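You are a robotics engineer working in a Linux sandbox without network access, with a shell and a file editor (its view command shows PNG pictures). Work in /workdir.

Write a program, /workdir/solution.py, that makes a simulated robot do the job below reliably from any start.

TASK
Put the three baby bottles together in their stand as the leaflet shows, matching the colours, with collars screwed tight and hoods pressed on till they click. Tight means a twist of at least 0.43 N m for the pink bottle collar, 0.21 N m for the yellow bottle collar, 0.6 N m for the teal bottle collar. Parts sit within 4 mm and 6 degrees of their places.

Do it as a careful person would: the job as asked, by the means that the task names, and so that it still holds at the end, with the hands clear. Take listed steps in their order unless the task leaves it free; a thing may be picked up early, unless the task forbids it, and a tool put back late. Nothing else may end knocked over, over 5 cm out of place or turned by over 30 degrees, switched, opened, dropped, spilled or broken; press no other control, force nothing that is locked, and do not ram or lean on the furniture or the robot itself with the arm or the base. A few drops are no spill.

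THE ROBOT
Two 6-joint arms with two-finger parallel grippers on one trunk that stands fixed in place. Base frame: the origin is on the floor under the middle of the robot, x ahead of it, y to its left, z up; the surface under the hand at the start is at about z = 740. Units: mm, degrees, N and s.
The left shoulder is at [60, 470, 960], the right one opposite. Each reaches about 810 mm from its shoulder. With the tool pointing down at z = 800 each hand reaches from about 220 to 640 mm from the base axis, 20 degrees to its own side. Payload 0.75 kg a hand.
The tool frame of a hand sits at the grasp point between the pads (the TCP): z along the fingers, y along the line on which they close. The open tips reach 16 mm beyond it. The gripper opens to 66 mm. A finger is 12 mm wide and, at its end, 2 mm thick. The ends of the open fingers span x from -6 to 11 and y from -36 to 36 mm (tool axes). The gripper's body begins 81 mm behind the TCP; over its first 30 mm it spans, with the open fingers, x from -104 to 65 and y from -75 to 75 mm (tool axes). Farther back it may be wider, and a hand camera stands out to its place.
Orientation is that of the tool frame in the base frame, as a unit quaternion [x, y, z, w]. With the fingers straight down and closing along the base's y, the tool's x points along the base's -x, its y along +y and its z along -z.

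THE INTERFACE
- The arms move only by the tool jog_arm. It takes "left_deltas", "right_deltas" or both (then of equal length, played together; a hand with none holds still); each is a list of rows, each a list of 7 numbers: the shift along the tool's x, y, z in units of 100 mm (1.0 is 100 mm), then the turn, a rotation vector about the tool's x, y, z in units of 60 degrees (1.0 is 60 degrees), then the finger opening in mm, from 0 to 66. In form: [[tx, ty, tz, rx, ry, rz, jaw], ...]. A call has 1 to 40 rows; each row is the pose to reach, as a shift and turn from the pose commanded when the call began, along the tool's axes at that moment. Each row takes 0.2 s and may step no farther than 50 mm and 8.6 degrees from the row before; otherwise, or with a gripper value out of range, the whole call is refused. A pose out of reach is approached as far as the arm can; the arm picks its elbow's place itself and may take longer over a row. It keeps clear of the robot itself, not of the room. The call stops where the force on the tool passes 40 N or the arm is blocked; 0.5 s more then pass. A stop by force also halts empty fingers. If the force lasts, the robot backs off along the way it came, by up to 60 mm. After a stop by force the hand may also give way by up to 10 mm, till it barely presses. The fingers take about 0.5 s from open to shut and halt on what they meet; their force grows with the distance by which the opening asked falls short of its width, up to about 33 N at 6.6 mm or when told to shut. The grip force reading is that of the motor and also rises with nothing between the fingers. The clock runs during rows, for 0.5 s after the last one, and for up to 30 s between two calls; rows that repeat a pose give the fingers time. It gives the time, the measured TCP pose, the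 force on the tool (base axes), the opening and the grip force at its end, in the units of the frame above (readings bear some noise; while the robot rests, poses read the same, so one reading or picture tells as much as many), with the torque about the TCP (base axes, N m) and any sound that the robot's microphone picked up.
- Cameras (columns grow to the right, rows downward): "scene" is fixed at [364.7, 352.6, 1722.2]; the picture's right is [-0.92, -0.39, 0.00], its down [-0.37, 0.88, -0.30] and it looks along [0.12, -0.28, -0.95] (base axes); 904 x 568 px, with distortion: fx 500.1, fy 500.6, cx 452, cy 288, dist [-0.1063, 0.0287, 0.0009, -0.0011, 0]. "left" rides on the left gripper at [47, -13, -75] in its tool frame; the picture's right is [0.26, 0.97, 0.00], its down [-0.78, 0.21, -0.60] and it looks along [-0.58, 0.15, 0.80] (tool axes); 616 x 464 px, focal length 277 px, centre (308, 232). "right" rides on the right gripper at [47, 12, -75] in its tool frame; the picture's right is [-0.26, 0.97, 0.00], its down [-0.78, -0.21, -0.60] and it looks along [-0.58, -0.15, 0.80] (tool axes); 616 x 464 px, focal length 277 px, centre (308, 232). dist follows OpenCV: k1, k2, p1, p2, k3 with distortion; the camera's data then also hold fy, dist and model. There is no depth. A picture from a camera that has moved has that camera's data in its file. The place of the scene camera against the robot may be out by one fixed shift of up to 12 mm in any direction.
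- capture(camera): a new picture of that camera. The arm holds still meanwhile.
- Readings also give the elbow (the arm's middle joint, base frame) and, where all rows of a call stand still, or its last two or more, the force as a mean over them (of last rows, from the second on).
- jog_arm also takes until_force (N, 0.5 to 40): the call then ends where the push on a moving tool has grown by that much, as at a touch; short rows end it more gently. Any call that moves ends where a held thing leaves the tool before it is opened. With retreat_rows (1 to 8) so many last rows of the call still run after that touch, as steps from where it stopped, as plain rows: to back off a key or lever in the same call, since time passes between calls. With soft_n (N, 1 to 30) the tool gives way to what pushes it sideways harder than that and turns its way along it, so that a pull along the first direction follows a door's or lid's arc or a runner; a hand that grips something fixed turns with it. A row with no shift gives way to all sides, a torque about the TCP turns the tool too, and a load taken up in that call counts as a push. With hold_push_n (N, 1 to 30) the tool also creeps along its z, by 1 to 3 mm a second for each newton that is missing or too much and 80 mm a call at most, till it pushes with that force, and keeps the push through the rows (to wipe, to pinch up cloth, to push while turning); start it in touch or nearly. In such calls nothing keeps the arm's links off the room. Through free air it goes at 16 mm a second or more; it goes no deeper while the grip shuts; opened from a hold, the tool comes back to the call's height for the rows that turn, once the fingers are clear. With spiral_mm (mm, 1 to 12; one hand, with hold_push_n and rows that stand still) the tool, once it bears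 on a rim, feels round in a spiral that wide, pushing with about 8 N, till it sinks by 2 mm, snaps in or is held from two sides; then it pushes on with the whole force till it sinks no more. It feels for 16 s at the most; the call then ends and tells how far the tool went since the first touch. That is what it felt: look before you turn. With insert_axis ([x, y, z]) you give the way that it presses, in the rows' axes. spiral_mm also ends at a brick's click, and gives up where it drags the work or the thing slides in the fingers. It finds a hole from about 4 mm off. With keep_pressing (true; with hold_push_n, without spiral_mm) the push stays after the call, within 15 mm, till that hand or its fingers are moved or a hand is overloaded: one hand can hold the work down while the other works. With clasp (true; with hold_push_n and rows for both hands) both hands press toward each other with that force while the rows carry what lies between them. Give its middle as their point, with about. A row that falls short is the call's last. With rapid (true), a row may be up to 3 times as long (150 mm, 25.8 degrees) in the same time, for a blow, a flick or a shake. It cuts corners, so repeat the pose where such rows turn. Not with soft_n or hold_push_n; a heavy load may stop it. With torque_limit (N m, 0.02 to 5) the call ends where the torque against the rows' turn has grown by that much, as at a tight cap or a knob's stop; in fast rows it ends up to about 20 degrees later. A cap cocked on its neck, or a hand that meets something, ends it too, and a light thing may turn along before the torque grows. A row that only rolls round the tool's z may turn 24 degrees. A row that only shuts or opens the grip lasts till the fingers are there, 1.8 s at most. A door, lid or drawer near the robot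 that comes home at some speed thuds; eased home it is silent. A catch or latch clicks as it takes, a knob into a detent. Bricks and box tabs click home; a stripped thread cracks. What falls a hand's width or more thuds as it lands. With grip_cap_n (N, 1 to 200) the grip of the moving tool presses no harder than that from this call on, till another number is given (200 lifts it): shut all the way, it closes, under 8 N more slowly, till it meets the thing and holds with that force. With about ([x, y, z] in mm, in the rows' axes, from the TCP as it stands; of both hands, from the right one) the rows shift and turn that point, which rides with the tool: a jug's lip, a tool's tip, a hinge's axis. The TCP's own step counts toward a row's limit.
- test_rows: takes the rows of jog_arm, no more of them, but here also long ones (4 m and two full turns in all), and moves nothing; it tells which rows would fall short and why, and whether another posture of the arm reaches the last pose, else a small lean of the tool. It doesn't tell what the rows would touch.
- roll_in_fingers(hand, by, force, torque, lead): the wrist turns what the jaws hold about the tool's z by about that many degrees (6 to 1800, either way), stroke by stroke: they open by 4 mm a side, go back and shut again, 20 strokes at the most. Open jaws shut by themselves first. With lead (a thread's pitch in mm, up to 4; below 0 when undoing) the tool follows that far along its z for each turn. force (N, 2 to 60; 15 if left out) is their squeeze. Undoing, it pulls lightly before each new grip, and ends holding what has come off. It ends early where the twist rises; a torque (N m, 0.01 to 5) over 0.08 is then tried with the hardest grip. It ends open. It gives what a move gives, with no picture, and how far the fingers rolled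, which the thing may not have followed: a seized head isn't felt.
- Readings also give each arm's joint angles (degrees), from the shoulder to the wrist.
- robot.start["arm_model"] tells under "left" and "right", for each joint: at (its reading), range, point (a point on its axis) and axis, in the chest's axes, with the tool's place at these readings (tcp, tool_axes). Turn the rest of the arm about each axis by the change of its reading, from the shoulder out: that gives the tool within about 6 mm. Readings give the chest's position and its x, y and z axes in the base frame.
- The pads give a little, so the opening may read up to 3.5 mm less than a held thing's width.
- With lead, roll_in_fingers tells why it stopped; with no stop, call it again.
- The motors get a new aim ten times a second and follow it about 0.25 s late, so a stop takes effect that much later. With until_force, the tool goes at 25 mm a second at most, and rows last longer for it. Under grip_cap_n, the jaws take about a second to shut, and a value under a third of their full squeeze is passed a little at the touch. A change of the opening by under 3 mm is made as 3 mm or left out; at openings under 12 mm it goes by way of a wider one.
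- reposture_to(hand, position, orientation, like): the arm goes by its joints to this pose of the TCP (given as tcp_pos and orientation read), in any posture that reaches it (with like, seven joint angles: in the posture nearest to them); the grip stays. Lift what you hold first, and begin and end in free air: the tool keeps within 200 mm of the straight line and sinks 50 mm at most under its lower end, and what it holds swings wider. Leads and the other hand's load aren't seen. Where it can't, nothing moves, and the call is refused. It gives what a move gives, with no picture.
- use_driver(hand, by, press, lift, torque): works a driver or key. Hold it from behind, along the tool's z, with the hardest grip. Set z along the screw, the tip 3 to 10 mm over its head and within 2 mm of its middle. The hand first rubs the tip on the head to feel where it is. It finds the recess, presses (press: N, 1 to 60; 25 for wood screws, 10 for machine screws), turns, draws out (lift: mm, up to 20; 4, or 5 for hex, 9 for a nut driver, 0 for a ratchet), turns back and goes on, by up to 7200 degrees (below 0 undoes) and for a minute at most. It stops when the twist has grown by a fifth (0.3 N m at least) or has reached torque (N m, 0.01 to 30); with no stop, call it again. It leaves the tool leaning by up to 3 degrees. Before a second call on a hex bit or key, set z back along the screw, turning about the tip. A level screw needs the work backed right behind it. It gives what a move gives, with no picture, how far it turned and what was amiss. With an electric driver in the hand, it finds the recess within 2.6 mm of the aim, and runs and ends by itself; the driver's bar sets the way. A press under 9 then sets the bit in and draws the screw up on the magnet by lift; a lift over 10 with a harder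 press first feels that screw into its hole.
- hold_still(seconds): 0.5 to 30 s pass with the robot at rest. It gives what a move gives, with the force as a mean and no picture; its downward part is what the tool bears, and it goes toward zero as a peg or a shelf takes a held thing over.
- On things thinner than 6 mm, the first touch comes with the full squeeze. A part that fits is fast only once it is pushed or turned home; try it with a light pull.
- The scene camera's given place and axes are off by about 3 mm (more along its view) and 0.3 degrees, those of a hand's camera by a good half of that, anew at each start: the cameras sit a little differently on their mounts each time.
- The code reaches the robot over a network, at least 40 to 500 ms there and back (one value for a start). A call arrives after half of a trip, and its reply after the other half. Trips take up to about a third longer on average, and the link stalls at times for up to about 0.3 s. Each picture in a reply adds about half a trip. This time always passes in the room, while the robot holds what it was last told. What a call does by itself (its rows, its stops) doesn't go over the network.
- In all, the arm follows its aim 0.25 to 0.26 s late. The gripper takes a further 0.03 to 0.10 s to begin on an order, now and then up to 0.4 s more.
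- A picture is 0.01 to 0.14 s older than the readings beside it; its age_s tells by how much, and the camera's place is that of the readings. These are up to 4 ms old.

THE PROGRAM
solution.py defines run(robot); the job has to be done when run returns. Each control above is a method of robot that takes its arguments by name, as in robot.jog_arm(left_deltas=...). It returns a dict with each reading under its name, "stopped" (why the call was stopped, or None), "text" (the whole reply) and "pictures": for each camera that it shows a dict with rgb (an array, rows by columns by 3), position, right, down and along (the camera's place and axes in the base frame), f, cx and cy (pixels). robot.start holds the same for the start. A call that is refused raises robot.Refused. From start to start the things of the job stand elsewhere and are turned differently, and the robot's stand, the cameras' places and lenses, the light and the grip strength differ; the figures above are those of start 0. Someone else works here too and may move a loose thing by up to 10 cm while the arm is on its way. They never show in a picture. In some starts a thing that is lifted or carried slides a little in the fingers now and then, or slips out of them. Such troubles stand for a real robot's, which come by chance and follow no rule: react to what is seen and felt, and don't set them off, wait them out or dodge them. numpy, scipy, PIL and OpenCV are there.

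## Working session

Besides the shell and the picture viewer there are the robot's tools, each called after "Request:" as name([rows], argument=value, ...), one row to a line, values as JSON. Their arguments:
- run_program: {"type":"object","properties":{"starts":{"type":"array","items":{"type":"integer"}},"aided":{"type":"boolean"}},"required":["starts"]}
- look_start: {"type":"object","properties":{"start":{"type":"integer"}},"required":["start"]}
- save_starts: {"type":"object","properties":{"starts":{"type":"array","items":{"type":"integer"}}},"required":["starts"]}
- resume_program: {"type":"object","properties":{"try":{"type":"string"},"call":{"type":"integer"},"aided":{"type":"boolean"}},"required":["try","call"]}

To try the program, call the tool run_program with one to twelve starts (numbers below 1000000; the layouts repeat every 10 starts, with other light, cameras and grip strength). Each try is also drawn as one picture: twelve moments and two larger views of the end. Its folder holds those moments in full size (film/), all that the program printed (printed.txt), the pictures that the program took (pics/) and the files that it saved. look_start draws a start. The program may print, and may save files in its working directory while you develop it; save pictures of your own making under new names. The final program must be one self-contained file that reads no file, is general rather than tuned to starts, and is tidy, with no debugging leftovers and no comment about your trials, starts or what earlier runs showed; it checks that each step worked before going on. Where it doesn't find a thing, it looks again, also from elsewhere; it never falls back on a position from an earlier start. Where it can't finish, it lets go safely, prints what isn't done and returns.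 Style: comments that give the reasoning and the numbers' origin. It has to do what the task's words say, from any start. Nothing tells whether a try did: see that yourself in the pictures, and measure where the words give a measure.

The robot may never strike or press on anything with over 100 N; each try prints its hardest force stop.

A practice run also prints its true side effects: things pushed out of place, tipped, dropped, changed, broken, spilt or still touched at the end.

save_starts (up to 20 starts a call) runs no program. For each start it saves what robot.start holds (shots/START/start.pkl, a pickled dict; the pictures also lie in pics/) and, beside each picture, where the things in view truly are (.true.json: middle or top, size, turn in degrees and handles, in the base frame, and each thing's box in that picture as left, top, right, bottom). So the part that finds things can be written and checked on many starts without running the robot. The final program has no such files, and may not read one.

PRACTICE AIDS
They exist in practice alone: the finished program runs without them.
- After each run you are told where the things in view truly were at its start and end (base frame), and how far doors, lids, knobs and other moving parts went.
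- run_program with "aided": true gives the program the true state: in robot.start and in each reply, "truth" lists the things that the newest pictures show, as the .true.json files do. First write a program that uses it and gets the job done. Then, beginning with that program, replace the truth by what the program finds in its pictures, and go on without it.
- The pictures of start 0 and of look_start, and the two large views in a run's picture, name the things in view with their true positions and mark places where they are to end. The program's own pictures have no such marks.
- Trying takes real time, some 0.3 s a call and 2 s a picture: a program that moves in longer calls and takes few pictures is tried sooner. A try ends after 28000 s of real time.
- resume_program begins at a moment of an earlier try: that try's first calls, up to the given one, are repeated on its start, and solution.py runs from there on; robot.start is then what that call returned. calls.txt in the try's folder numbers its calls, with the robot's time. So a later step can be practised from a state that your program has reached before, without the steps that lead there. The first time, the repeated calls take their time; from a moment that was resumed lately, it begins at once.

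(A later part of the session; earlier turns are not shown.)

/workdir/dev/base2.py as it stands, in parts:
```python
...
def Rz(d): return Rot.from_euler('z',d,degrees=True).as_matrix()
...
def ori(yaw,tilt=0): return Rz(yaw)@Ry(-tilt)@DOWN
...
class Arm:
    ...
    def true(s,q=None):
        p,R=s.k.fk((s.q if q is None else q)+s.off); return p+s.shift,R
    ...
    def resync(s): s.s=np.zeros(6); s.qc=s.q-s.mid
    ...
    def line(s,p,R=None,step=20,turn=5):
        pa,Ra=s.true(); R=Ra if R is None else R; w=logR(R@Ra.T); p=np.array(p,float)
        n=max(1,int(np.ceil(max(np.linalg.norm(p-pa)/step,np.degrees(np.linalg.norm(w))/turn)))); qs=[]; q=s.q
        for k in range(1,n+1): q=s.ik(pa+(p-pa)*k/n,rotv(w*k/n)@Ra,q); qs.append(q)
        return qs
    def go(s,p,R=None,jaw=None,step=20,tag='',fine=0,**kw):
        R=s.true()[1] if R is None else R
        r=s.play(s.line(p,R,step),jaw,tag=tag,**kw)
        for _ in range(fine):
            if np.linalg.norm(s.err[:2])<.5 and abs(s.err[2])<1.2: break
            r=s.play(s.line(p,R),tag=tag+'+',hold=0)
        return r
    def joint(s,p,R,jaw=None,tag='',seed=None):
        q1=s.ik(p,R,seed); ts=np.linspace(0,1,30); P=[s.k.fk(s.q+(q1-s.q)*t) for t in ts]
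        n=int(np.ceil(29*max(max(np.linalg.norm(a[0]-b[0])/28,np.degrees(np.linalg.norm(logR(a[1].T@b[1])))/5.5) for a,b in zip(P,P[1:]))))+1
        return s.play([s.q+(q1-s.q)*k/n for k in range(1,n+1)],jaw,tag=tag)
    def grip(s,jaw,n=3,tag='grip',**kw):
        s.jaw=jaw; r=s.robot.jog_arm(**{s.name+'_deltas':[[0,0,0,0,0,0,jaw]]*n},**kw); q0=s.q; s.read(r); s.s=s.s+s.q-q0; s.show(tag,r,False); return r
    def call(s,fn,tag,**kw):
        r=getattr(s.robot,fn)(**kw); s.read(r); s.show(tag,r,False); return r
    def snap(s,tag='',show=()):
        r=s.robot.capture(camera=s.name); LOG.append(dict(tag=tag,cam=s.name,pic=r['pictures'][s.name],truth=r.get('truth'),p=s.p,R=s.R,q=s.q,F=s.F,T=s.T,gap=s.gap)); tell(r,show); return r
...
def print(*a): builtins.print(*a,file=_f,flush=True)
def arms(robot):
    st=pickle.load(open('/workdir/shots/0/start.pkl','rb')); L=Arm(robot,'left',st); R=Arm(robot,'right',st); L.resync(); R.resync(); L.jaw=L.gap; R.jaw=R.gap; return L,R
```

View /workdir/start0/pics/000_scene.png

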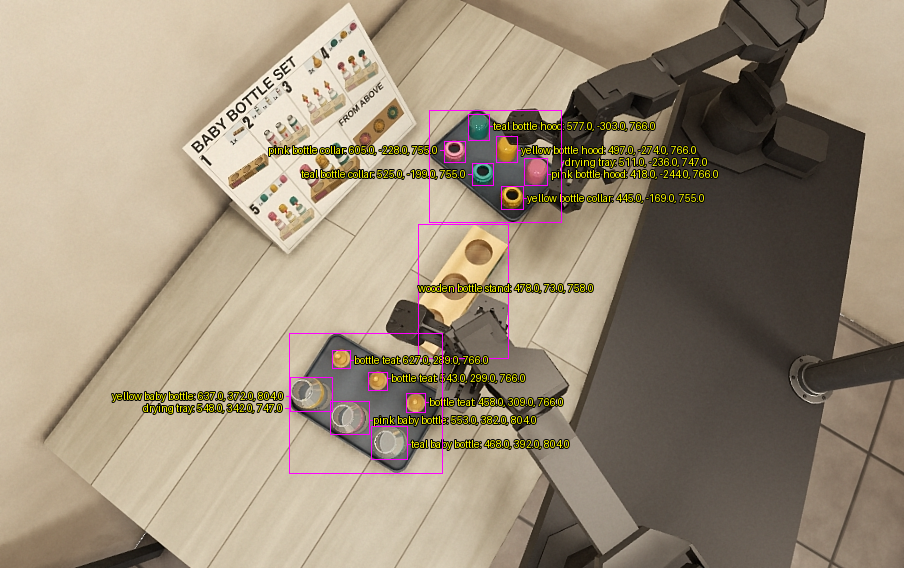

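```bash
cd /workdir; cat runs/005_start0/log.txt | cut -c1-200 | tail -50; cat shots/0/pics/000_scene.true.json | python3 -c "
import json,sys
d=json.load(sys.stdin)
for t in (d if isinstance(d,list) else d.get('things',d)): print(t)"; ls runs/005_start0 runs/005_start0/film; ls pics
```

```text
l + t 79.1 at [330.1 155.7 898.7] err [ 0.7 -0.4  2. ] [-0.3 -0.2 -0.1] F [-0.1 -0.8 -3.9] T [18  8 -3] gap 52.7 gf 17.6 
l  t 80.7 at [329.2 156.9 863.2] err [-0.2  0.9 -1.5] [-0.2 -0.1  0.4] F [1.1 0.  3. ] T [ 9 13  1] gap 52.7 gf 17.9 
l + t 81.5 at [328.1 156.2 864.1] err [-1.3  0.1 -0.7] [ 0.5  0.5 -0.4] F [-4.5  5.3  0.4] T [ -8 -11  -2] gap 52.7 gf 17.4 
l + t 82.5 at [330.9 156.  864.9] err [ 1.5 -0.   0.2] [-0.2 -0.2 -0.1] F [ 5.4 -6.3 -3.1] T [11 11  1] gap 52.7 gf 18.4 
l + t 83.3 at [329.3 157.3 865.1] err [-0.1  1.3  0.4] [0.  0.1 0.2] F [ 4.8 -3.7 -3.7] T [-12  -9   3] gap 52.7 gf 17.5 
      truth pink baby bottle [327.0, 160.0, 844.0] -133.0 0 [785.0, 903.0] 
r  t 87.5 at [329.8 -62.8 876.8] err [-0.2 -2.8 -3.2] [-0.5  0.2 -0.3] F [-3.3 -6.1  1.8] T [-19   9   8] gap 65.5 gf 0.1 
r  t 90.4 at [ 330.7 -261.4  954.1] err [ 0.7 -1.4  4.1] [ 0.1 -0.7  0. ] F [ 6.2  4.9 -1.1] T [ 18 -11   2] gap 65.5 gf 0.1 
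l in t 92.3 at [328.5 153.5 842.2] err [-0.9 -2.5  0.4] [-0.1 -0.4 -0.3] F [ 1.  -2.5  3.6] T [ 7 10  1] gap 52.5 gf 19.6 
      truth pink baby bottle [326.0, 157.0, 821.0] -133.0 2 [761.0, 882.0] 
l in t 94.3 at [330.7 152.9 826.3] err [ 1.3 -3.2  7.6] [-1.1 -0.8  0.4] F [-5.5  2.3 17.4] T [14 24  4] gap 52.3 gf 18.8 
      truth pink baby bottle [328.0, 156.0, 806.0] -131.0 3 [745.0, 867.0] 
l grip t 96.6 at [331.1 153.  826.1] F [0.7 1.  0.3] T [0 4 0] gap 65.9 gf 0.1 
      truth pink baby bottle [326.0, 158.0, 805.0] -132.0 0 [746.0, 864.0] 
l  t 98.4 at [332.1 153.4 906.9] err [1.  0.3 0.8] [0.1 0.1 0.4] F [ 0.5  0.6 -4.6] T [ -7 -14  -3] gap 65.9 gf 0.1 
      truth pink baby bottle [326.0, 158.0, 805.0] -132.0 0 [746.0, 864.0] 
l  t 101.2 at [458.4 308.5 922.8] err [ 0.4 -0.5 -2.2] [-1.   0.2 -0.5] F [-8.4  3.6 -1.8] T [ -7 -10  -1] gap 50.0 gf 0.1 
l  t 103.0 at [459.3 307.3 824.6] err [-0.5 -0.9 -0.4] [ 0.6 -0.3 -0.3] F [ 1.6 -0.4  3.6] T [ 2 18  5] gap 50.0 gf 0.0 
l + t 103.9 at [459.9 308.9 824.8] err [ 0.1  0.7 -0.2] [-0.5  0.2  0.1] F [-6.6  3.1 -0.3] T [ -2 -11  -1] gap 50.0 gf 0.1 
l + t 104.7 at [459.3 308.2 825.2] err [-0.6 -0.1  0.1] [0.3 0.1 0.2] F [-5.8  3.7  1.4] T [-2  6  1] gap 50.0 gf 0.0 
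l  t 106.7 at [467.2 306.5 790.3] err [ 7.4 -1.7 18.3] [-0.7 -2.3 -0.1] F [-4.2 -1.1 26.4] T [188 -24  21] gap 50.0 gf 0.2 
l + t 107.5 at [466.7 304.8 789.9] err [ 6.9 -3.5 17.9] [-0.6 -2.2 -0.3] F [-9.4  2.9 38.8] T [225 -64  22] gap 50.0 gf 0.1 
l + t 108.5 at [467.4 304.8 790.3] err [ 7.6 -3.5 18.3] [-0.5 -2.5 -0.6] F [ 1.2 -1.   5.1] T [45 -2  8] gap 50.0 gf 0.0 stopped in row 1 (left hand): the force on the tool passed its limit at 44 N (t
l grip t 112.9 at [467.4 304.6 790.6] F [ 2.5 -0.9  2.1] T [19 15  2] gap 6.3 gf 16.4  stops so far: 1, the hardest at 44 N
      truth bottle teat [458.0, 309.0, 767.0] -97.0 0 [745.0, 788.0] 
      truth bottle teat [543.0, 299.0, 766.0] -97.0 0 [745.0, 788.0] 
      truth bottle teat [627.0, 289.0, 766.0] -97.0 0 [745.0, 788.0] 
l  t 115.5 at [457.4 304.7 942.9] err [-0.6 -4.3  7.9] [-0.8 -0.4 -0.1] F [-0.7  0.4 -4.3] T [ -7 -17   0] gap 6.1 gf 16.3  stops so far: 1, the hardest at 44 N
      truth bottle teat [447.0, 309.0, 919.0] -96.0 2 [897.0, 941.0] 
      truth bottle teat [543.0, 299.0, 766.0] -97.0 0 [745.0, 788.0] 
      truth bottle teat [627.0, 289.0, 766.0] -97.0 0 [745.0, 788.0] 
l  t 118.3 at [332.  150.7 943.9] err [ -0.3   1.1 -10.6] [ 3.8 -2.6 -1. ] F [ 6.  -6.8  0.2] T [ 7 13  4] gap 6.1 gf 16.6  stops so far: 1, the hardest at 44 N
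l  t 119.8 at [336.1 151.2 919. ] err [3.9 1.5 1.4] [-0.6  0.   1.3] F [ 0.5 -1.6  3.2] T [16  9 -3] gap 6.1 gf 16.0  stops so far: 1, the hardest at 44 N
l + t 120.6 at [331.9 151.1 916.8] err [-0.3  1.5 -0.8] [ 0.5  0.1 -0.3] F [0.7 0.2 1.5] T [-15  -7   1] gap 6.1 gf 16.0  stops so far: 1, the hardest at 44 N
l + t 121.4 at [331.2 147.7 916.7] err [-1.  -1.9 -0.9] [-0.3  0.1  0.5] F [ 4.6 -3.8  0.7] T [ 17   6 -10] gap 6.1 gf 16.1  stops so far: 1, the hardest at 44 N
l + t 122.2 at [331.9 150.8 916.9] err [-0.3  1.2 -0.7] [ 0.3  0.1 -0.6] F [ 3.  -4.2 -2. ] T [-20  -8   1] gap 6.1 gf 15.7  stops so far: 1, the hardest at 44 N
      truth bottle teat [326.0, 160.0, 893.0] -125.0 1 [871.0, 915.0] 
      truth bottle teat [543.0, 299.0, 766.0] -97.0 0 [745.0, 788.0] 
      truth bottle teat [627.0, 289.0, 766.0] -97.0 0 [745.0, 788.0] 
l in t 124.4 at [335.2 149.1 903.1] err [ 3.  -0.6  7.5] [-0.9 -0.4  0.7] F [ 0.9 -1.2 20.8] T [32 30 -1] gap 6.1 gf 15.5  stops so far: 1, the hardest at 44 N
      truth bottle teat [329.0, 157.0, 879.0] -124.0 1 [857.0, 901.0] 
      truth bottle teat [543.0, 299.0, 766.0] -97.0 0 [745.0, 788.0] 
      truth bottle teat [627.0, 289.0, 766.0] -97.0 0 [745.0, 788.0] 
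l grip t 126.9 at [335.6 149.3 903.1] F [-1.5  2.4 -0.7] T [-12   2  -3] gap 49.6 gf 0.1  stops so far: 1, the hardest at 44 N
l  t 128.3 at [329.3 143.8 963. ] err [-6.3 -5.5 -0.1] [-0.2  0.2 -0.6] F [ 0.1  0.5 -4.5] T [-12 -14   2] gap 49.6 gf 0.0  stops so far: 1, the hardest at 44 N
      truth pink baby bottle [326.0, 158.0, 805.0] -132.0 0 [746.0, 864.0] 
      truth bottle teat [327.0, 159.0, 878.0] -125.0 0 [857.0, 900.0] 
      truth bottle teat [543.0, 299.0, 766.0] -97.0 0 [745.0, 788.0] 
      truth bottle teat [627.0, 289.0, 766.0] -97.0 0 [745.0, 788.0] 
l  t 131.8 at [ 299.   394.9 1013.6] err [-1.  -5.1 13.6] [-5.1 -0.9 -0.3] F [ 6.6 -2.2  1.7] T [  0 -10   0] gap 65.5 gf 0.1  stops so far: 1, the hardest at 44 N
{'name': 'wooden bottle stand', 'centre': [478.0, 73.0, 758.0], 'size': [270.0, 84.0, 36.0], 'yaw': -101.0, 'tilt': 0, 'foot_top_z': [740.0, 776.0], 'box': [418, 224, 508, 358]}
{'name': 'pink baby bottle', 'centre': [553.0, 382.0, 804.0], 'size': [54.0, 54.0, 118.0], 'yaw': -97.0, 'tilt': 0, 'foot_top_z': [745.0, 863.0], 'box': [330, 401, 369, 434]}
{'name': 'bottle teat', 'centre': [458.0, 309.0, 766.0], 'size': [35.0, 35.0, 43.0], 'yaw': -97.0, 'tilt': 0, 'foot_top_z': [745.0, 788.0], 'box': [406, 393, 425, 412]}
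{'name': 'yellow baby bottle', 'centre': [637.0, 372.0, 804.0], 'size': [54.0, 54.0, 118.0], 'yaw': -72.0, 'tilt': 0, 'foot_top_z': [745.0, 863.0], 'box': [290, 377, 332, 411]}
{'name': 'bottle teat', 'centre': [543.0, 299.0, 766.0], 'size': [35.0, 35.0, 43.0], 'yaw': -97.0, 'tilt': 0, 'foot_top_z': [745.0, 788.0], 'box': [368, 372, 387, 390]}
{'name': 'teal baby bottle', 'centre': [468.0, 392.0, 804.0], 'size': [54.0, 54.0, 118.0], 'yaw': -47.0, 'tilt': 0, 'foot_top_z': [745.0, 863.0], 'box': [371, 426, 407, 459]}
{'name': 'bottle teat', 'centre': [627.0, 289.0, 766.0], 'size': [35.0, 35.0, 43.0], 'yaw': -97.0, 'tilt': 0, 'foot_top_z': [745.0, 788.0], 'box': [332, 350, 350, 368]}
{'name': 'pink bottle collar', 'centre': [605.0, -228.0, 755.0], 'size': [48.0, 48.0, 20.0], 'yaw': -110.0, 'tilt': 0, 'foot_top_z': [745.0, 765.0], 'box': [444, 141, 465, 162]}
{'name': 'pink bottle hood', 'centre': [418.0, -244.0, 766.0], 'size': [46.0, 46.0, 43.0], 'yaw': -110.0, 'tilt': 0, 'foot_top_z': [745.0, 788.0], 'box': [524, 158, 547, 185]}
{'name': 'yellow bottle collar', 'centre': [445.0, -169.0, 755.0], 'size': [48.0, 48.0, 20.0], 'yaw': -110.0, 'tilt': 0, 'foot_top_z': [745.0, 765.0], 'box': [501, 186, 523, 209]}
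{'name': 'yellow bottle hood', 'centre': [497.0, -274.0, 766.0], 'size': [46.0, 46.0, 43.0], 'yaw': -110.0, 'tilt': 0, 'foot_top_z': [745.0, 788.0], 'box': [496, 136, 517, 162]}
{'name': 'teal bottle collar', 'centre': [525.0, -199.0, 755.0], 'size': [48.0, 48.0, 20.0], 'yaw': -110.0, 'tilt': 0, 'foot_top_z': [745.0, 765.0], 'box': [472, 163, 493, 185]}
{'name': 'teal bottle hood', 'centre': [577.0, -303.0, 766.0], 'size': [46.0, 46.0, 43.0], 'yaw': -110.0, 'tilt': 0, 'foot_top_z': [745.0, 788.0], 'box': [468, 114, 489, 140]}
{'name': 'drying tray', 'centre': [548.0, 342.0, 747.0], 'size': [170.0, 260.0, 14.0], 'yaw': -97.0, 'tilt': 0, 'foot_top_z': [740.0, 754.0], 'box': [289, 333, 442, 473]}
{'name': 'drying tray', 'centre': [511.0, -236.0, 747.0], 'size': [170.0, 260.0, 14.0], 'yaw': -110.0, 'tilt': 0, 'foot_top_z': [740.0, 754.0], 'box': [429, 110, 561, 222]}
runs/005_start0:
calls.txt
film
film.png
log.pkl
log.txt
pics
printed.txt
solution.py

runs/005_start0/film:
00_0s.png
01_12s.png
02_25s.png
03_34s.png
04_49s.png
05_62s.png
06_76s.png
07_88s.png
08_101s.png
09_107s.png
10_120s.png
11_132s.png
```

```bash
cd /workdir; cat > dev/e5.py <<'EOF'
def main(robot):
    L,R=arms(robot); L.jaw=R.jaw=66
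    L.joint([300,420,950],ori(-20,10)); L.resync(); L.joint([320,400,1000],ori(-10,0))
    c=np.array([605.,-228,745]); O=ori(24,30); ax=O[:,0]*4+O[:,2]*10; gz=12
    R.joint(c+120*UP,O); R.go(c+60*UP-ax,O,fine=1); R.snap('c'); R.go(c+gz*UP-ax,O,step=12); R.snap('c'); R.grip(0,5,grip_cap_n=15); R.snap('c',['pink bottle collar'])
    rel=R.true()[1].T@(c-R.true()[0]); Rr=R.true()[1]
    R.go(c+200*UP-ax,O); r=R.snap('c',['pink bottle collar'])
    w=np.array([326.3,158.2,850]); O=Rz(67-24)@Rr
    R.joint(w+90*UP-O@rel,O); R.snap('c',['pink bottle collar']); R.go(w+56*UP-O@rel,O,step=10,fine=1); R.snap('c',['pink bottle collar'])
    R.go(w+25*UP-O@rel,O,step=5,tag='in',free=False); R.snap('c',['pink bottle collar'])
    R.go(w+8*UP-O@rel,O,step=3,tag='in',free=False); R.snap('c',['pink bottle collar'])
    R.grip(66,3); R.snap('c',['pink b','teat']); R.go(R.true()[0]+80*UP); R.snap('c',['pink b']); R.joint([330,-150,950],ori(50,10))
    O=ori(-50,0); ax=O[:,0]*3
    L.joint(w+100*UP-ax,O); L.snap('s'); L.go(w+50*UP-ax,O,fine=1); L.go(w+22*UP-ax,O,step=8); L.snap('s',['pink b'])
    L.call('roll_in_fingers','roll',hand='left',by=120,force=15,lead=3); L.snap('s',['pink b'])
    L.call('roll_in_fingers','roll',hand='left',by=360,force=15,lead=3,torque=0.5); L.snap('s',['pink b'])
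    print(L.r['text'])
EOF
cat dev/kin.py dev/base2.py dev/e5.py > solution.py
```

```text
(no output)
```

Request:
resume_program(try="005_start0", call=98, aided=true)

```text
start 0: the program crashed; ended at 149 s after 12 calls; force stops 1, the hardest at 43 N; side effects: feeder collar pink is still touched; picture: runs/006_start0/film.png
truly, at the start (base frame, mm): wooden bottle stand middle [478.0, 73.0, 758.0], turned -101.0 degrees; pink baby bottle middle [553.0, 382.0, 804.0], turned -97.0 degrees; bottle teat middle [458.0, 309.0, 766.0], turned -97.0 degrees; yellow baby bottle middle [637.0, 372.0, 804.0], turned -72.0 degrees; bottle teat middle [543.0, 299.0, 766.0], turned -97.0 degrees; teal baby bottle middle [468.0, 392.0, 804.0], turned -47.0 degrees; bottle teat middle [627.0, 289.0, 766.0], turned -97.0 degrees; pink bottle collar middle [605.0, -228.0, 755.0], turned -110.0 degrees; pink bottle hood middle [418.0, -244.0, 766.0], turned -110.0 degrees; yellow bottle collar middle [445.0, -169.0, 755.0], turned -110.0 degrees; yellow bottle hood middle [497.0, -274.0, 766.0], turned -110.0 degrees; teal bottle collar middle [525.0, -199.0, 755.0], turned -110.0 degrees; teal bottle hood middle [577.0, -303.0, 766.0], turned -110.0 degrees; drying tray middle [548.0, 342.0, 747.0], turned -97.0 degrees; drying tray middle [511.0, -236.0, 747.0], turned -110.0 degrees
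truly, at the end (base frame, mm): wooden bottle stand middle [343.0, 71.0, 758.0], turned -79.0 degrees; pink baby bottle middle [317.0, 170.0, 820.0], turned -136.0 degrees; bottle teat middle [364.0, 121.0, 788.0], turned -139.0 degrees; yellow baby bottle middle [637.0, 372.0, 804.0], turned -72.0 degrees; bottle teat middle [543.0, 299.0, 766.0], turned -97.0 degrees; teal baby bottle middle [470.0, 393.0, 804.0], turned -47.0 degrees; bottle teat middle [627.0, 289.0, 766.0], turned -97.0 degrees; pink bottle collar middle [603.0, -229.0, 936.0], turned -110.0 degrees; pink bottle hood middle [418.0, -244.0, 766.0], turned -110.0 degrees; yellow bottle collar middle [445.0, -169.0, 755.0], turned -110.0 degrees; yellow bottle hood middle [497.0, -274.0, 766.0], turned -110.0 degrees; teal bottle collar middle [525.0, -199.0, 755.0], turned -110.0 degrees; teal bottle hood middle [577.0, -303.0, 766.0], turned -110.0 degrees; drying tray middle [511.0, -236.0, 747.0], turned -110.0 degrees; leaflet middle [867.0, -93.0, 873.0], turned -106.0 degrees; drying tray middle [548.0, 343.0, 747.0], turned -97.0 degrees
Traceback (most recent call last):
  File "solution.py", line 104, in run
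    try: main(robot)
         ~~~~^^^^^^^
  File "solution.py", line 119, in main
    R.joint(w+90*UP-O@rel,O); R.snap('c',['pink bottle collar']); R.go(w+56*UP-O@rel,O,step=10,fine=1); R.snap('c',['pink bottle collar'])
    ~~~~~~~^^^^^^^^^^^^^^^^^
  File "solution.py", line 87, in joint
    q1=s.ik(p,R,seed); ts=np.linspace(0,1,30); P=[s.k.fk(s.q+(q1-s.q)*t) for t in ts]
  File "solution.py", line 52, in ik
    if q is None: raise RuntimeError(f'unreachable {s.name} {p}')
                  ^^^^^^^^^^^^^^^^^^^^^^^^^^^^^^^^^^^^^^^^^^^^^^^
RuntimeError: unreachable right [325.  159.6 964.9]
```

```bash
cd /workdir; cut -c1-260 runs/006_start0/log.txt
```

```text
l  t 133.6 at [297.7 423.8 952.2] err [-2.3  3.8  2.2] [-0.  -0.7  0.2] F [ 6.3 -1.8  0.8] T [-1 23  1] gap 65.7 gf 0.0  stops so far: 1, the hardest at 43 N
l  t 135.2 at [317.8 401.7 998.5] err [-2.2  1.7 -1.5] [ 0.3 -0.2 -0.2] F [-5.3  2.5 -3.5] T [ -7 -13  -2] gap 65.7 gf 0.1  stops so far: 1, the hardest at 43 N
r  t 138.5 at [ 603.9 -230.8  856.9] err [-1.1 -2.8 -8.1] [-0.5  0.8  0. ] F [-8.2 -3.5  1.3] T [-12  17   0] gap 65.5 gf 0.0  stops so far: 1, the hardest at 43 N
r  t 139.9 at [ 603.2 -225.9  816.2] err [-0.4  2.7  0.6] [-0.2 -0.   0.1] F [2.2 1.2 3.2] T [-12  18  -2] gap 65.5 gf 0.1  stops so far: 1, the hardest at 43 N
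r + t 140.7 at [ 602.6 -229.   814.3] err [-1.  -0.3 -1.4] [ 0.2  0.2 -0. ] F [ 4.7  3.1 -0.1] T [-1  0 -1] gap 65.5 gf 0.0  stops so far: 1, the hardest at 43 N
r  t 142.6 at [ 604.3 -226.8  770.1] err [0.7 1.9 2.4] [ 0.  -0.3 -0.1] F [-5.7 -3.3  2.6] T [-7 20 -3] gap 65.5 gf 0.1  stops so far: 1, the hardest at 43 N
r grip t 145.4 at [ 605.1 -226.1  769.9] F [-8.2 -4.6  1.6] T [ 13 -17  -4] gap 45.4 gf 12.8  stops so far: 1, the hardest at 43 N
      truth pink bottle collar [604.0, -225.0, 755.0] -111.0 0 [745.0, 766.0] 
r  t 148.4 at [ 603.8 -228.8  950.4] err [ 0.2 -0.1 -5.3] [0.2 0.7 0.3] F [ 0.1  1.1 -4.5] T [  9 -13   6] gap 45.4 gf 13.0  stops so far: 1, the hardest at 43 N
      truth pink bottle collar [603.0, -229.0, 936.0] -110.0 1 [925.0, 946.0] 
```

View /workdir/runs/006_start0/film.png

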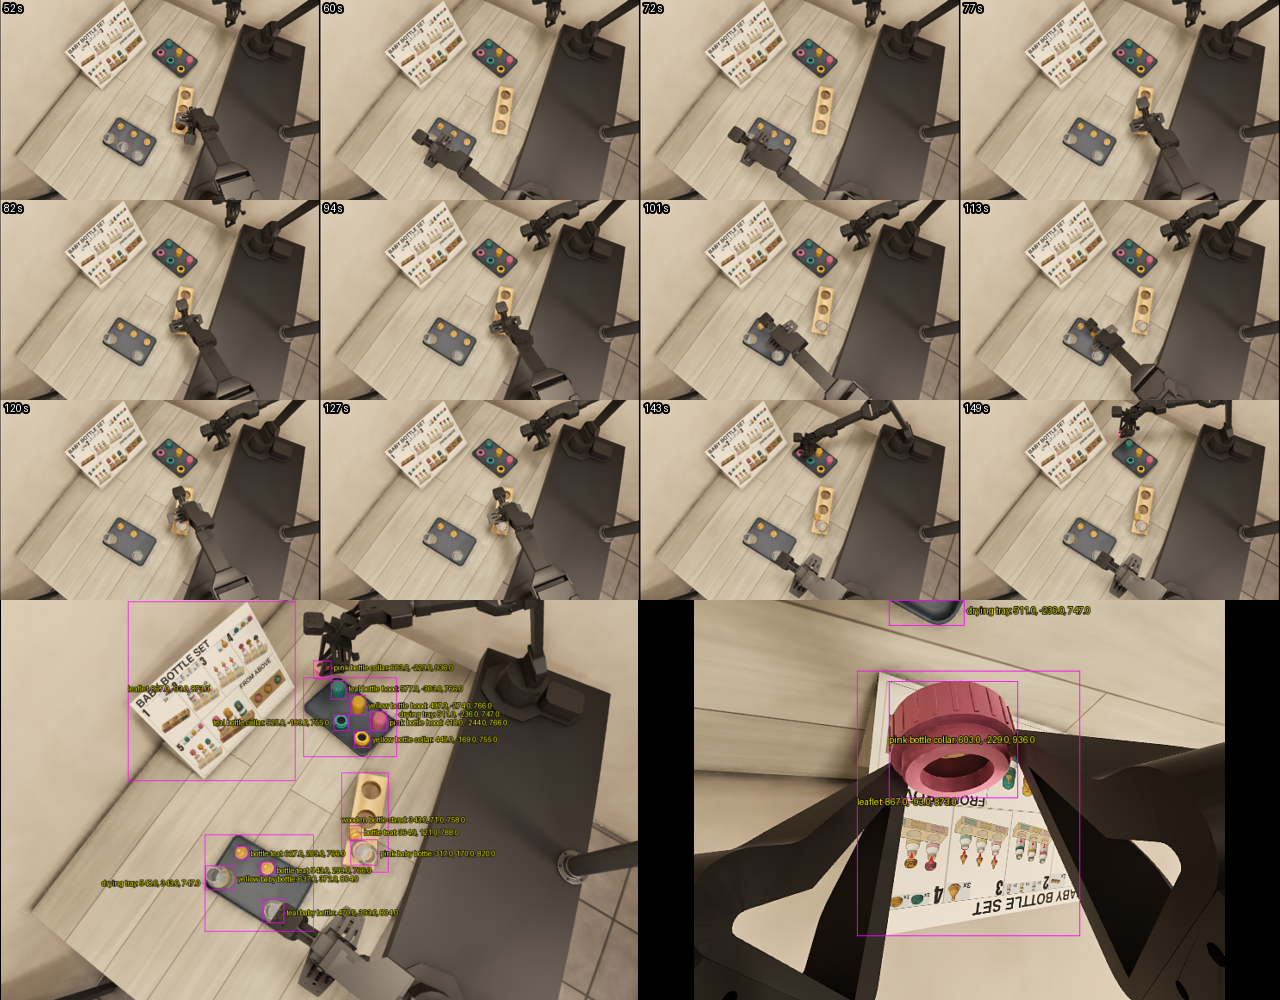

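```bash
cd /workdir; cat dev/e3.py; cat dev/mont.py; python3 - <<'EOF'
import pickle,numpy as np,cv2
LOG,MOV=pickle.load(open('runs/004_start0/log.pkl','rb'))
for i,l in enumerate(LOG): print(i,l['tag'],l['cam'],l.get('p'),l.get('gap'))
ims=[l['pic']['rgb'] for l in LOG if l['tag']=='other']
print([i.shape for i in ims])
EOF
```

```text
def main(robot):
    import os; print(os.getcwd(),os.path.exists('/workdir/dev/kin.py'))
    L=Arm(robot,'left'); R=Arm(robot,'right')
    L.joint([400,200,1000],ori(-20,10)); R.joint([400,-200,1000],ori(20,30))
    for g in (66,48,30,12): L.grip(g); L.snap('gap'); R.grip(g); R.snap('gap')
    L.grip(66); R.grip(66)
    L.joint([420,130,940],ori(-40,0)); R.joint([330,-80,930],ori(60,25)); R.snap('other'); 
    L.joint([420,130,940],ori(50,0)); R.snap('other')
    R.joint([300,-400,1000],ori(10,0))
    # drag the stand by the wall of its pink well
    u=np.array([np.cos(np.radians(-101)),np.sin(np.radians(-101)),0]); n=np.array([-u[1],u[0],0]); c=np.array([478.,73,0])
    g=c-88*u-35*n
    L.joint(g+850*UP,ori(79,0),jaw=40); L.go(g+805*UP,ori(79,0),fine=3); L.snap('wall')
    L.go(g+775*UP,ori(79,0),step=8,fine=2); L.grip(0,4); L.snap('wall',['stand'])
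    L.go(g+775*UP+[-30,0,0],ori(79,0),step=6,tag='drag',free=False); L.snap('wall',['stand'])
    L.go([290,150,775],ori(79+20,0),step=8,tag='drag',free=False); L.snap('wall',['stand'])
    L.grip(40); L.go(L.true()[0]+80*UP); L.joint([300,400,1000],ori(0,0),jaw=66)
    scene(robot,'',['stand'])
import sys
from PIL import Image, ImageDraw
def mont(files,out,cols=3,scale=1.0,crop=None):
    ims=[Image.open(f).convert('RGB') for f in files]
    if crop: ims=[i.crop(crop) for i in ims]
    ims=[i.resize((int(i.width*scale),int(i.height*scale)),Image.LANCZOS) for i in ims]
    w=max(i.width for i in ims); h=max(i.height for i in ims)
    W=Image.new('RGB',(w*cols,h*((len(ims)+cols-1)//cols)))
    for j,i in enumerate(ims):
        ImageDraw.Draw(i).text((3,3),files[j].split('/')[-1],fill=(255,0,255))
        W.paste(i,((j%cols)*w,(j//cols)*h))
    W.save(out)
if __name__=='__main__':
    mont(sys.argv[4:],sys.argv[1],int(sys.argv[2]),float(sys.argv[3]))
0 gap left [402.  202.3 995.9] 65.9
1 gap right [ 401.6 -194.5 1002.5] 65.9
2 gap left [402.4 202.5 996. ] 48.1
3 gap right [ 402.1 -195.2 1002.3] 48.1
4 gap left [402.6 202.3 996. ] 30.0
5 gap right [ 401.8 -195.5 1002.1] 30.0
6 gap left [402.7 202.2 996. ] 12.0
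7 gap right [ 401.7 -195.4 1002.1] 12.0
8 other right [325.5 -73.9 924.4] 65.5
9 other right [325.5 -73.9 924.4] 65.5
10 wall left [461.7 168.9 804.7] 39.9
11 wall left [461.4 169.3 773.9] 13.4
12 wall left [433.3 171.2 773.5] 13.4
13 wall left [293.  154.9 773.7] 13.4
14  scene None None
[(464, 616, 3), (464, 616, 3)]
```

```bash
cd /workdir; mkdir -p tmp; python3 - <<'EOF'
import pickle,numpy as np,cv2
LOG,MOV=pickle.load(open('runs/004_start0/log.pkl','rb'))
g=lambda im:(255*(im/255.)**0.55).astype(np.uint8)
a=np.vstack([np.hstack([g(LOG[8]['pic']['rgb']),g(LOG[9]['pic']['rgb'])]),np.hstack([g(LOG[0]['pic']['rgb']),g(LOG[4]['pic']['rgb'])])])
cv2.imwrite('tmp/a.png',a[...,::-1])
im=cv2.imread('shots/0/pics/000_scene.png'); b=g(im[260:440,370:610]); c=g(im[40:220,480:720])
im2=cv2.imread('runs/005_start0/film/11_132s.png'); print(im2.shape)
cv2.imwrite('tmp/b.png',cv2.resize(np.hstack([b,c]),None,fx=3,fy=3,interpolation=cv2.INTER_CUBIC))
EOF
```

```text
(400, 640, 3)
```

View /workdir/tmp/a.png

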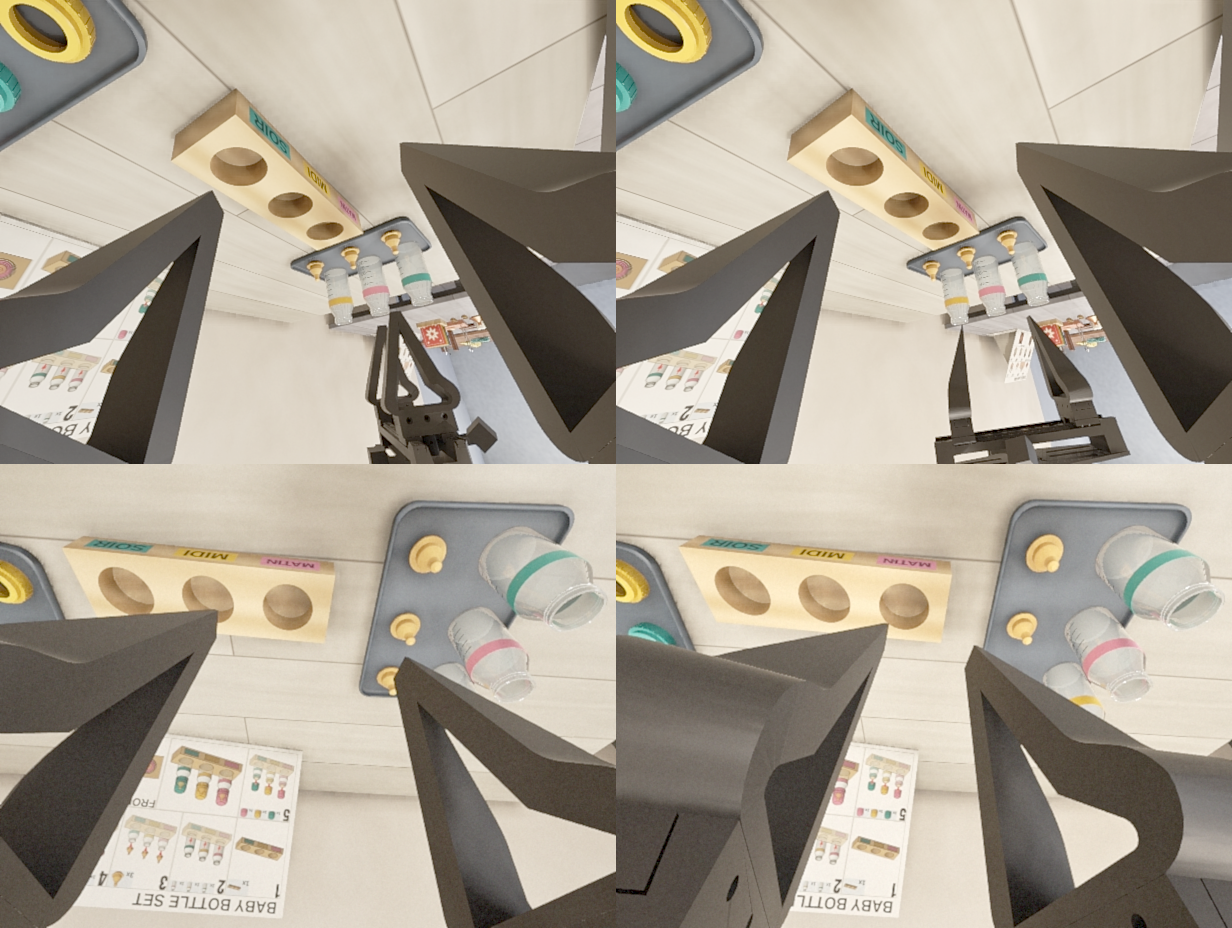

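View /workdir/tmp/b.png

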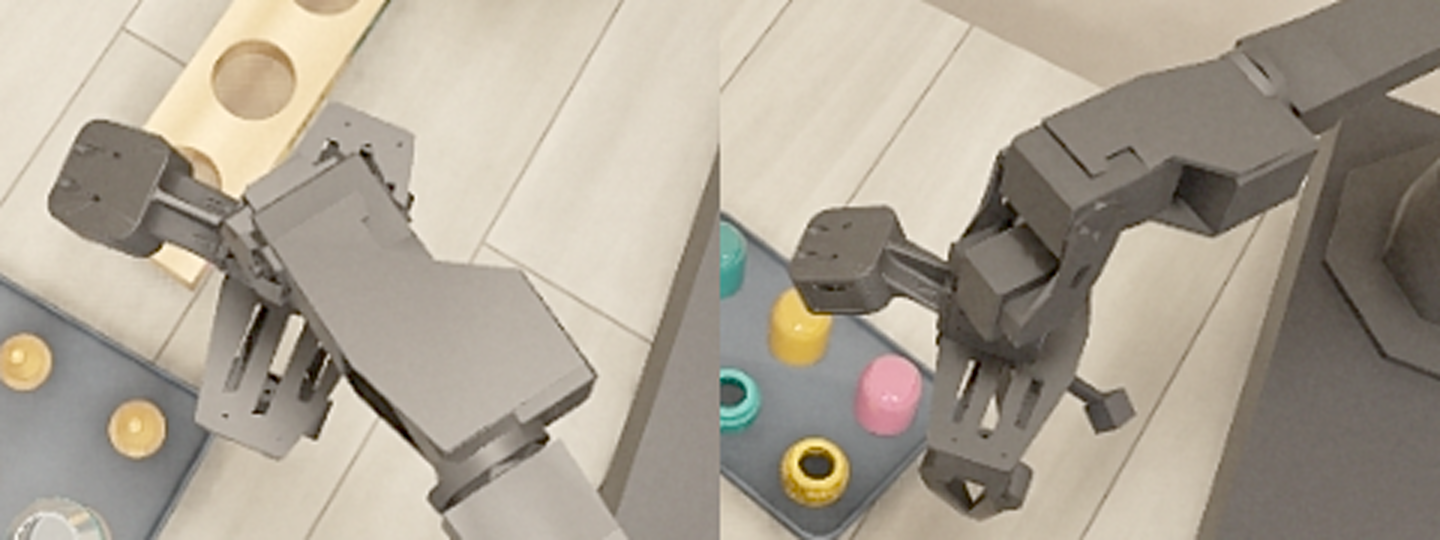

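```bash
cd /workdir; cat > dev/layouts.py <<'EOF'
import json,numpy as np,cv2
def load(n):
    out={}
    for k in (n,n+10):
      for cam in ('scene','left','right'):
        d=json.load(open(f'/workdir/shots/{k}/pics/000_{cam}.true.json'))
        for t in (d if isinstance(d,list) else d['things']):
            key=(t['name'],round(t['centre'][0]/20),round(t['centre'][1]/20))
            if not any(o['name']==t['name'] and np.hypot(*np.subtract(o['centre'],t['centre'])[:2])<15 for o in out.values()): out[key]=t
    return list(out.values())
def px(p): return (int(200-p[1]/3),int(340-p[0]/3))
def draw(things):
    im=np.full((340,400,3),255,np.uint8)
    for s in (470,-470):
        cv2.circle(im,px((60,s)),3,(0,0,0),-1)
        cv2.circle(im,px((60,s)),575//3,(200,200,200),1); cv2.circle(im,px((60,s)),670//3,(230,230,230),1)
    cv2.line(im,px((175,600)),px((175,-600)),(0,0,0),1)
    for t in things:
        c=np.array(t['centre'][:2]); a=np.radians(t['yaw']); R=np.array([[np.cos(a),-np.sin(a)],[np.sin(a),np.cos(a)]])
        col={'pink':(180,105,255),'yell':(0,200,230),'teal':(160,160,0)}.get(t['name'][:4],(90,90,90))
        if any(k in t['name'] for k in('tray','stand','leaflet')):
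            P=np.array([[1,1],[-1,1],[-1,-1],[1,-1]])*np.array(t['size'][:2])/2@R.T+c; cv2.polylines(im,[np.array([px(p) for p in P])],True,col,1)
        else: cv2.circle(im,px(c),int(t['size'][0]/6),col,-1 if 'hood' in t['name'] or 'baby' in t['name'] else 1)
    return im
if __name__=='__main__':
    ims=[draw(load(n)) for n in range(10)]
    for n,i in enumerate(ims): cv2.putText(i,str(n),(5,20),0,.7,(0,0,255),2)
    ims+=[ims[0]*0+255]*2
    cv2.imwrite('/workdir/tmp/a.png',np.vstack([np.hstack(ims[k:k+4]) for k in(0,4,8)]))
EOF
python3 dev/layouts.py; python3 -c "
import pickle,numpy as np
s=pickle.load(open('shots/0/start.pkl','rb')); print(s.keys()); print(s['arm_model']['right'])
for n in range(20):
    s=pickle.load(open(f'shots/{n}/start.pkl','rb')); print(n,s['chest position'],s['left_tcp_pos'],s['right_tcp_pos'],s['pictures']['scene']['position'])"
```

```text
dict_keys(['stopped', 'text', 'clock', 'left_tcp_pos', 'left_orientation', 'left_wrist_force', 'left_wrist_torque', 'left_finger_gap', 'left_grip_force', 'left_joint angles', 'left_elbow', 'right_tcp_pos', 'right_orientation', 'right_wrist_force', 'right_wrist_torque', 'right_finger_gap', 'right_grip_force', 'right_joint angles', 'right_elbow', 'chest position', 'chest axes', 'pictures', 'arm_model'])
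{'at': [53.89, 26.38, 0.0, 63.7, 0.05, 90.72, 53.73], 'range': [[-175.0, 175.0], [-104.0, 70.0], [0.0, 0.0], [2.0, 178.0], [-175.0, 175.0], [-105.0, 126.0], [-175.0, 175.0]], 'point': [[60.0, -470.0, -48.1], [60.0, -470.0, 0.0], [60.0, -470.0, 0.0], [170.0, -319.2, 242.3], [287.8, -157.6, 242.0], [346.8, -76.8, 241.9], [345.8, -78.0, 137.2]], 'axis': [[0.0, 0.0, 1.0], [-0.8079, 0.5893, 0.0], [0.0, 0.0, 0.0], [-0.8079, 0.5893, 0.0], [0.5893, 0.8079, -0.0014], [-0.8079, 0.5893, 0.0008], [-0.0089, -0.0109, -0.9999]], 'slides': [False, False, False, False, False, False, False], 'tcp': [345.1, -79.0, 42.2], 'tool_axes': [[-1.0, -0.002, 0.0082], [-0.0021, 0.9999, -0.0109], [-0.0081, -0.0109, -0.9999]]}
0 [0.1, -0.0, 959.9] [383.2, 240.5, 996.9] [345.3, -79.0, 1002.2] [ 364.7  352.6 1722.2]
1 [0.0, -0.0, 960.1] [463.9, 336.9, 1004.5] [276.1, -87.3, 1057.0] [ 298.8  221.2 1826.1]
2 [-0.0, 0.2, 960.1] [293.7, 748.9, 1018.9] [271.5, -102.2, 1064.2] [ 236.1  454.6 1867.6]
3 [0.1, -0.1, 960.1] [365.8, 202.4, 1000.0] [285.0, -54.8, 1041.7] [ 177.7   54.9 2111.5]
4 [-0.1, 0.0, 960.0] [314.6, 163.9, 1071.8] [349.1, -56.8, 994.9] [ 377.2   10.9 1760.1]
5 [-0.0, -0.1, 960.0] [377.6, 263.9, 1058.7] [285.1, -55.6, 1082.1] [ 328.   328.4 1731.2]
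6 [-0.0, -0.1, 960.1] [334.6, 116.7, 1019.6] [329.9, -127.9, 1033.7] [ 422.2  318.7 1692.1]
7 [-0.1, -0.1, 960.1] [320.6, 722.2, 993.2] [321.3, -149.5, 1051.5] [  77.  -308.5 1767.5]
8 [0.1, 0.1, 960.0] [465.6, 350.9, 984.2] [346.3, -75.4, 1014.5] [ 176.4 -328.1 1617.1]
9 [0.1, 0.0, 959.9] [325.9, 716.1, 972.1] [321.1, -149.3, 1051.0] [ 411.3  491.4 1899.2]
10 [-0.0, -0.1, 959.9] [391.2, 263.1, 1062.8] [338.9, -102.5, 1028.1] [ 412.1  142.4 1779.2]
11 [-0.1, 0.3, 960.0] [275.5, 761.4, 983.2] [286.3, -41.0, 1051.3] [ 295.8  120.5 1899.2]
12 [0.0, -0.2, 959.9] [293.5, 748.4, 1005.9] [281.9, -68.0, 1065.4] [ 312.9  134.7 1901.5]
13 [0.2, 0.1, 960.1] [300.1, 188.1, 1081.1] [284.7, -57.6, 1085.2] [ 269.4 -171.8 1733.2]
14 [0.0, 0.0, 959.9] [385.8, 288.9, 992.6] [345.0, -79.4, 1039.3] [ 375.7  298.3 1740.3]
15 [-0.1, -0.2, 959.8] [274.9, 764.1, 1046.2] [339.6, -98.8, 1009.1] [ 317.2  362.3 1913.2]
16 [0.1, -0.0, 959.8] [328.2, 715.4, 1033.4] [321.2, -148.4, 1051.4] [ 377.6  472.1 1908.9]
17 [-0.2, 0.1, 960.0] [321.1, 722.7, 1011.4] [329.4, -129.9, 1012.4] [ 329.   388.1 1937.5]
18 [-0.0, -0.1, 960.0] [311.0, 169.6, 1063.1] [338.8, -103.6, 1022.0] [ 361.5  378.7 1753. ]
19 [0.1, -0.1, 959.9] [325.7, 716.3, 973.9] [332.9, -120.3, 1037.6] [ 302.7  517.6 1872.1]
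```

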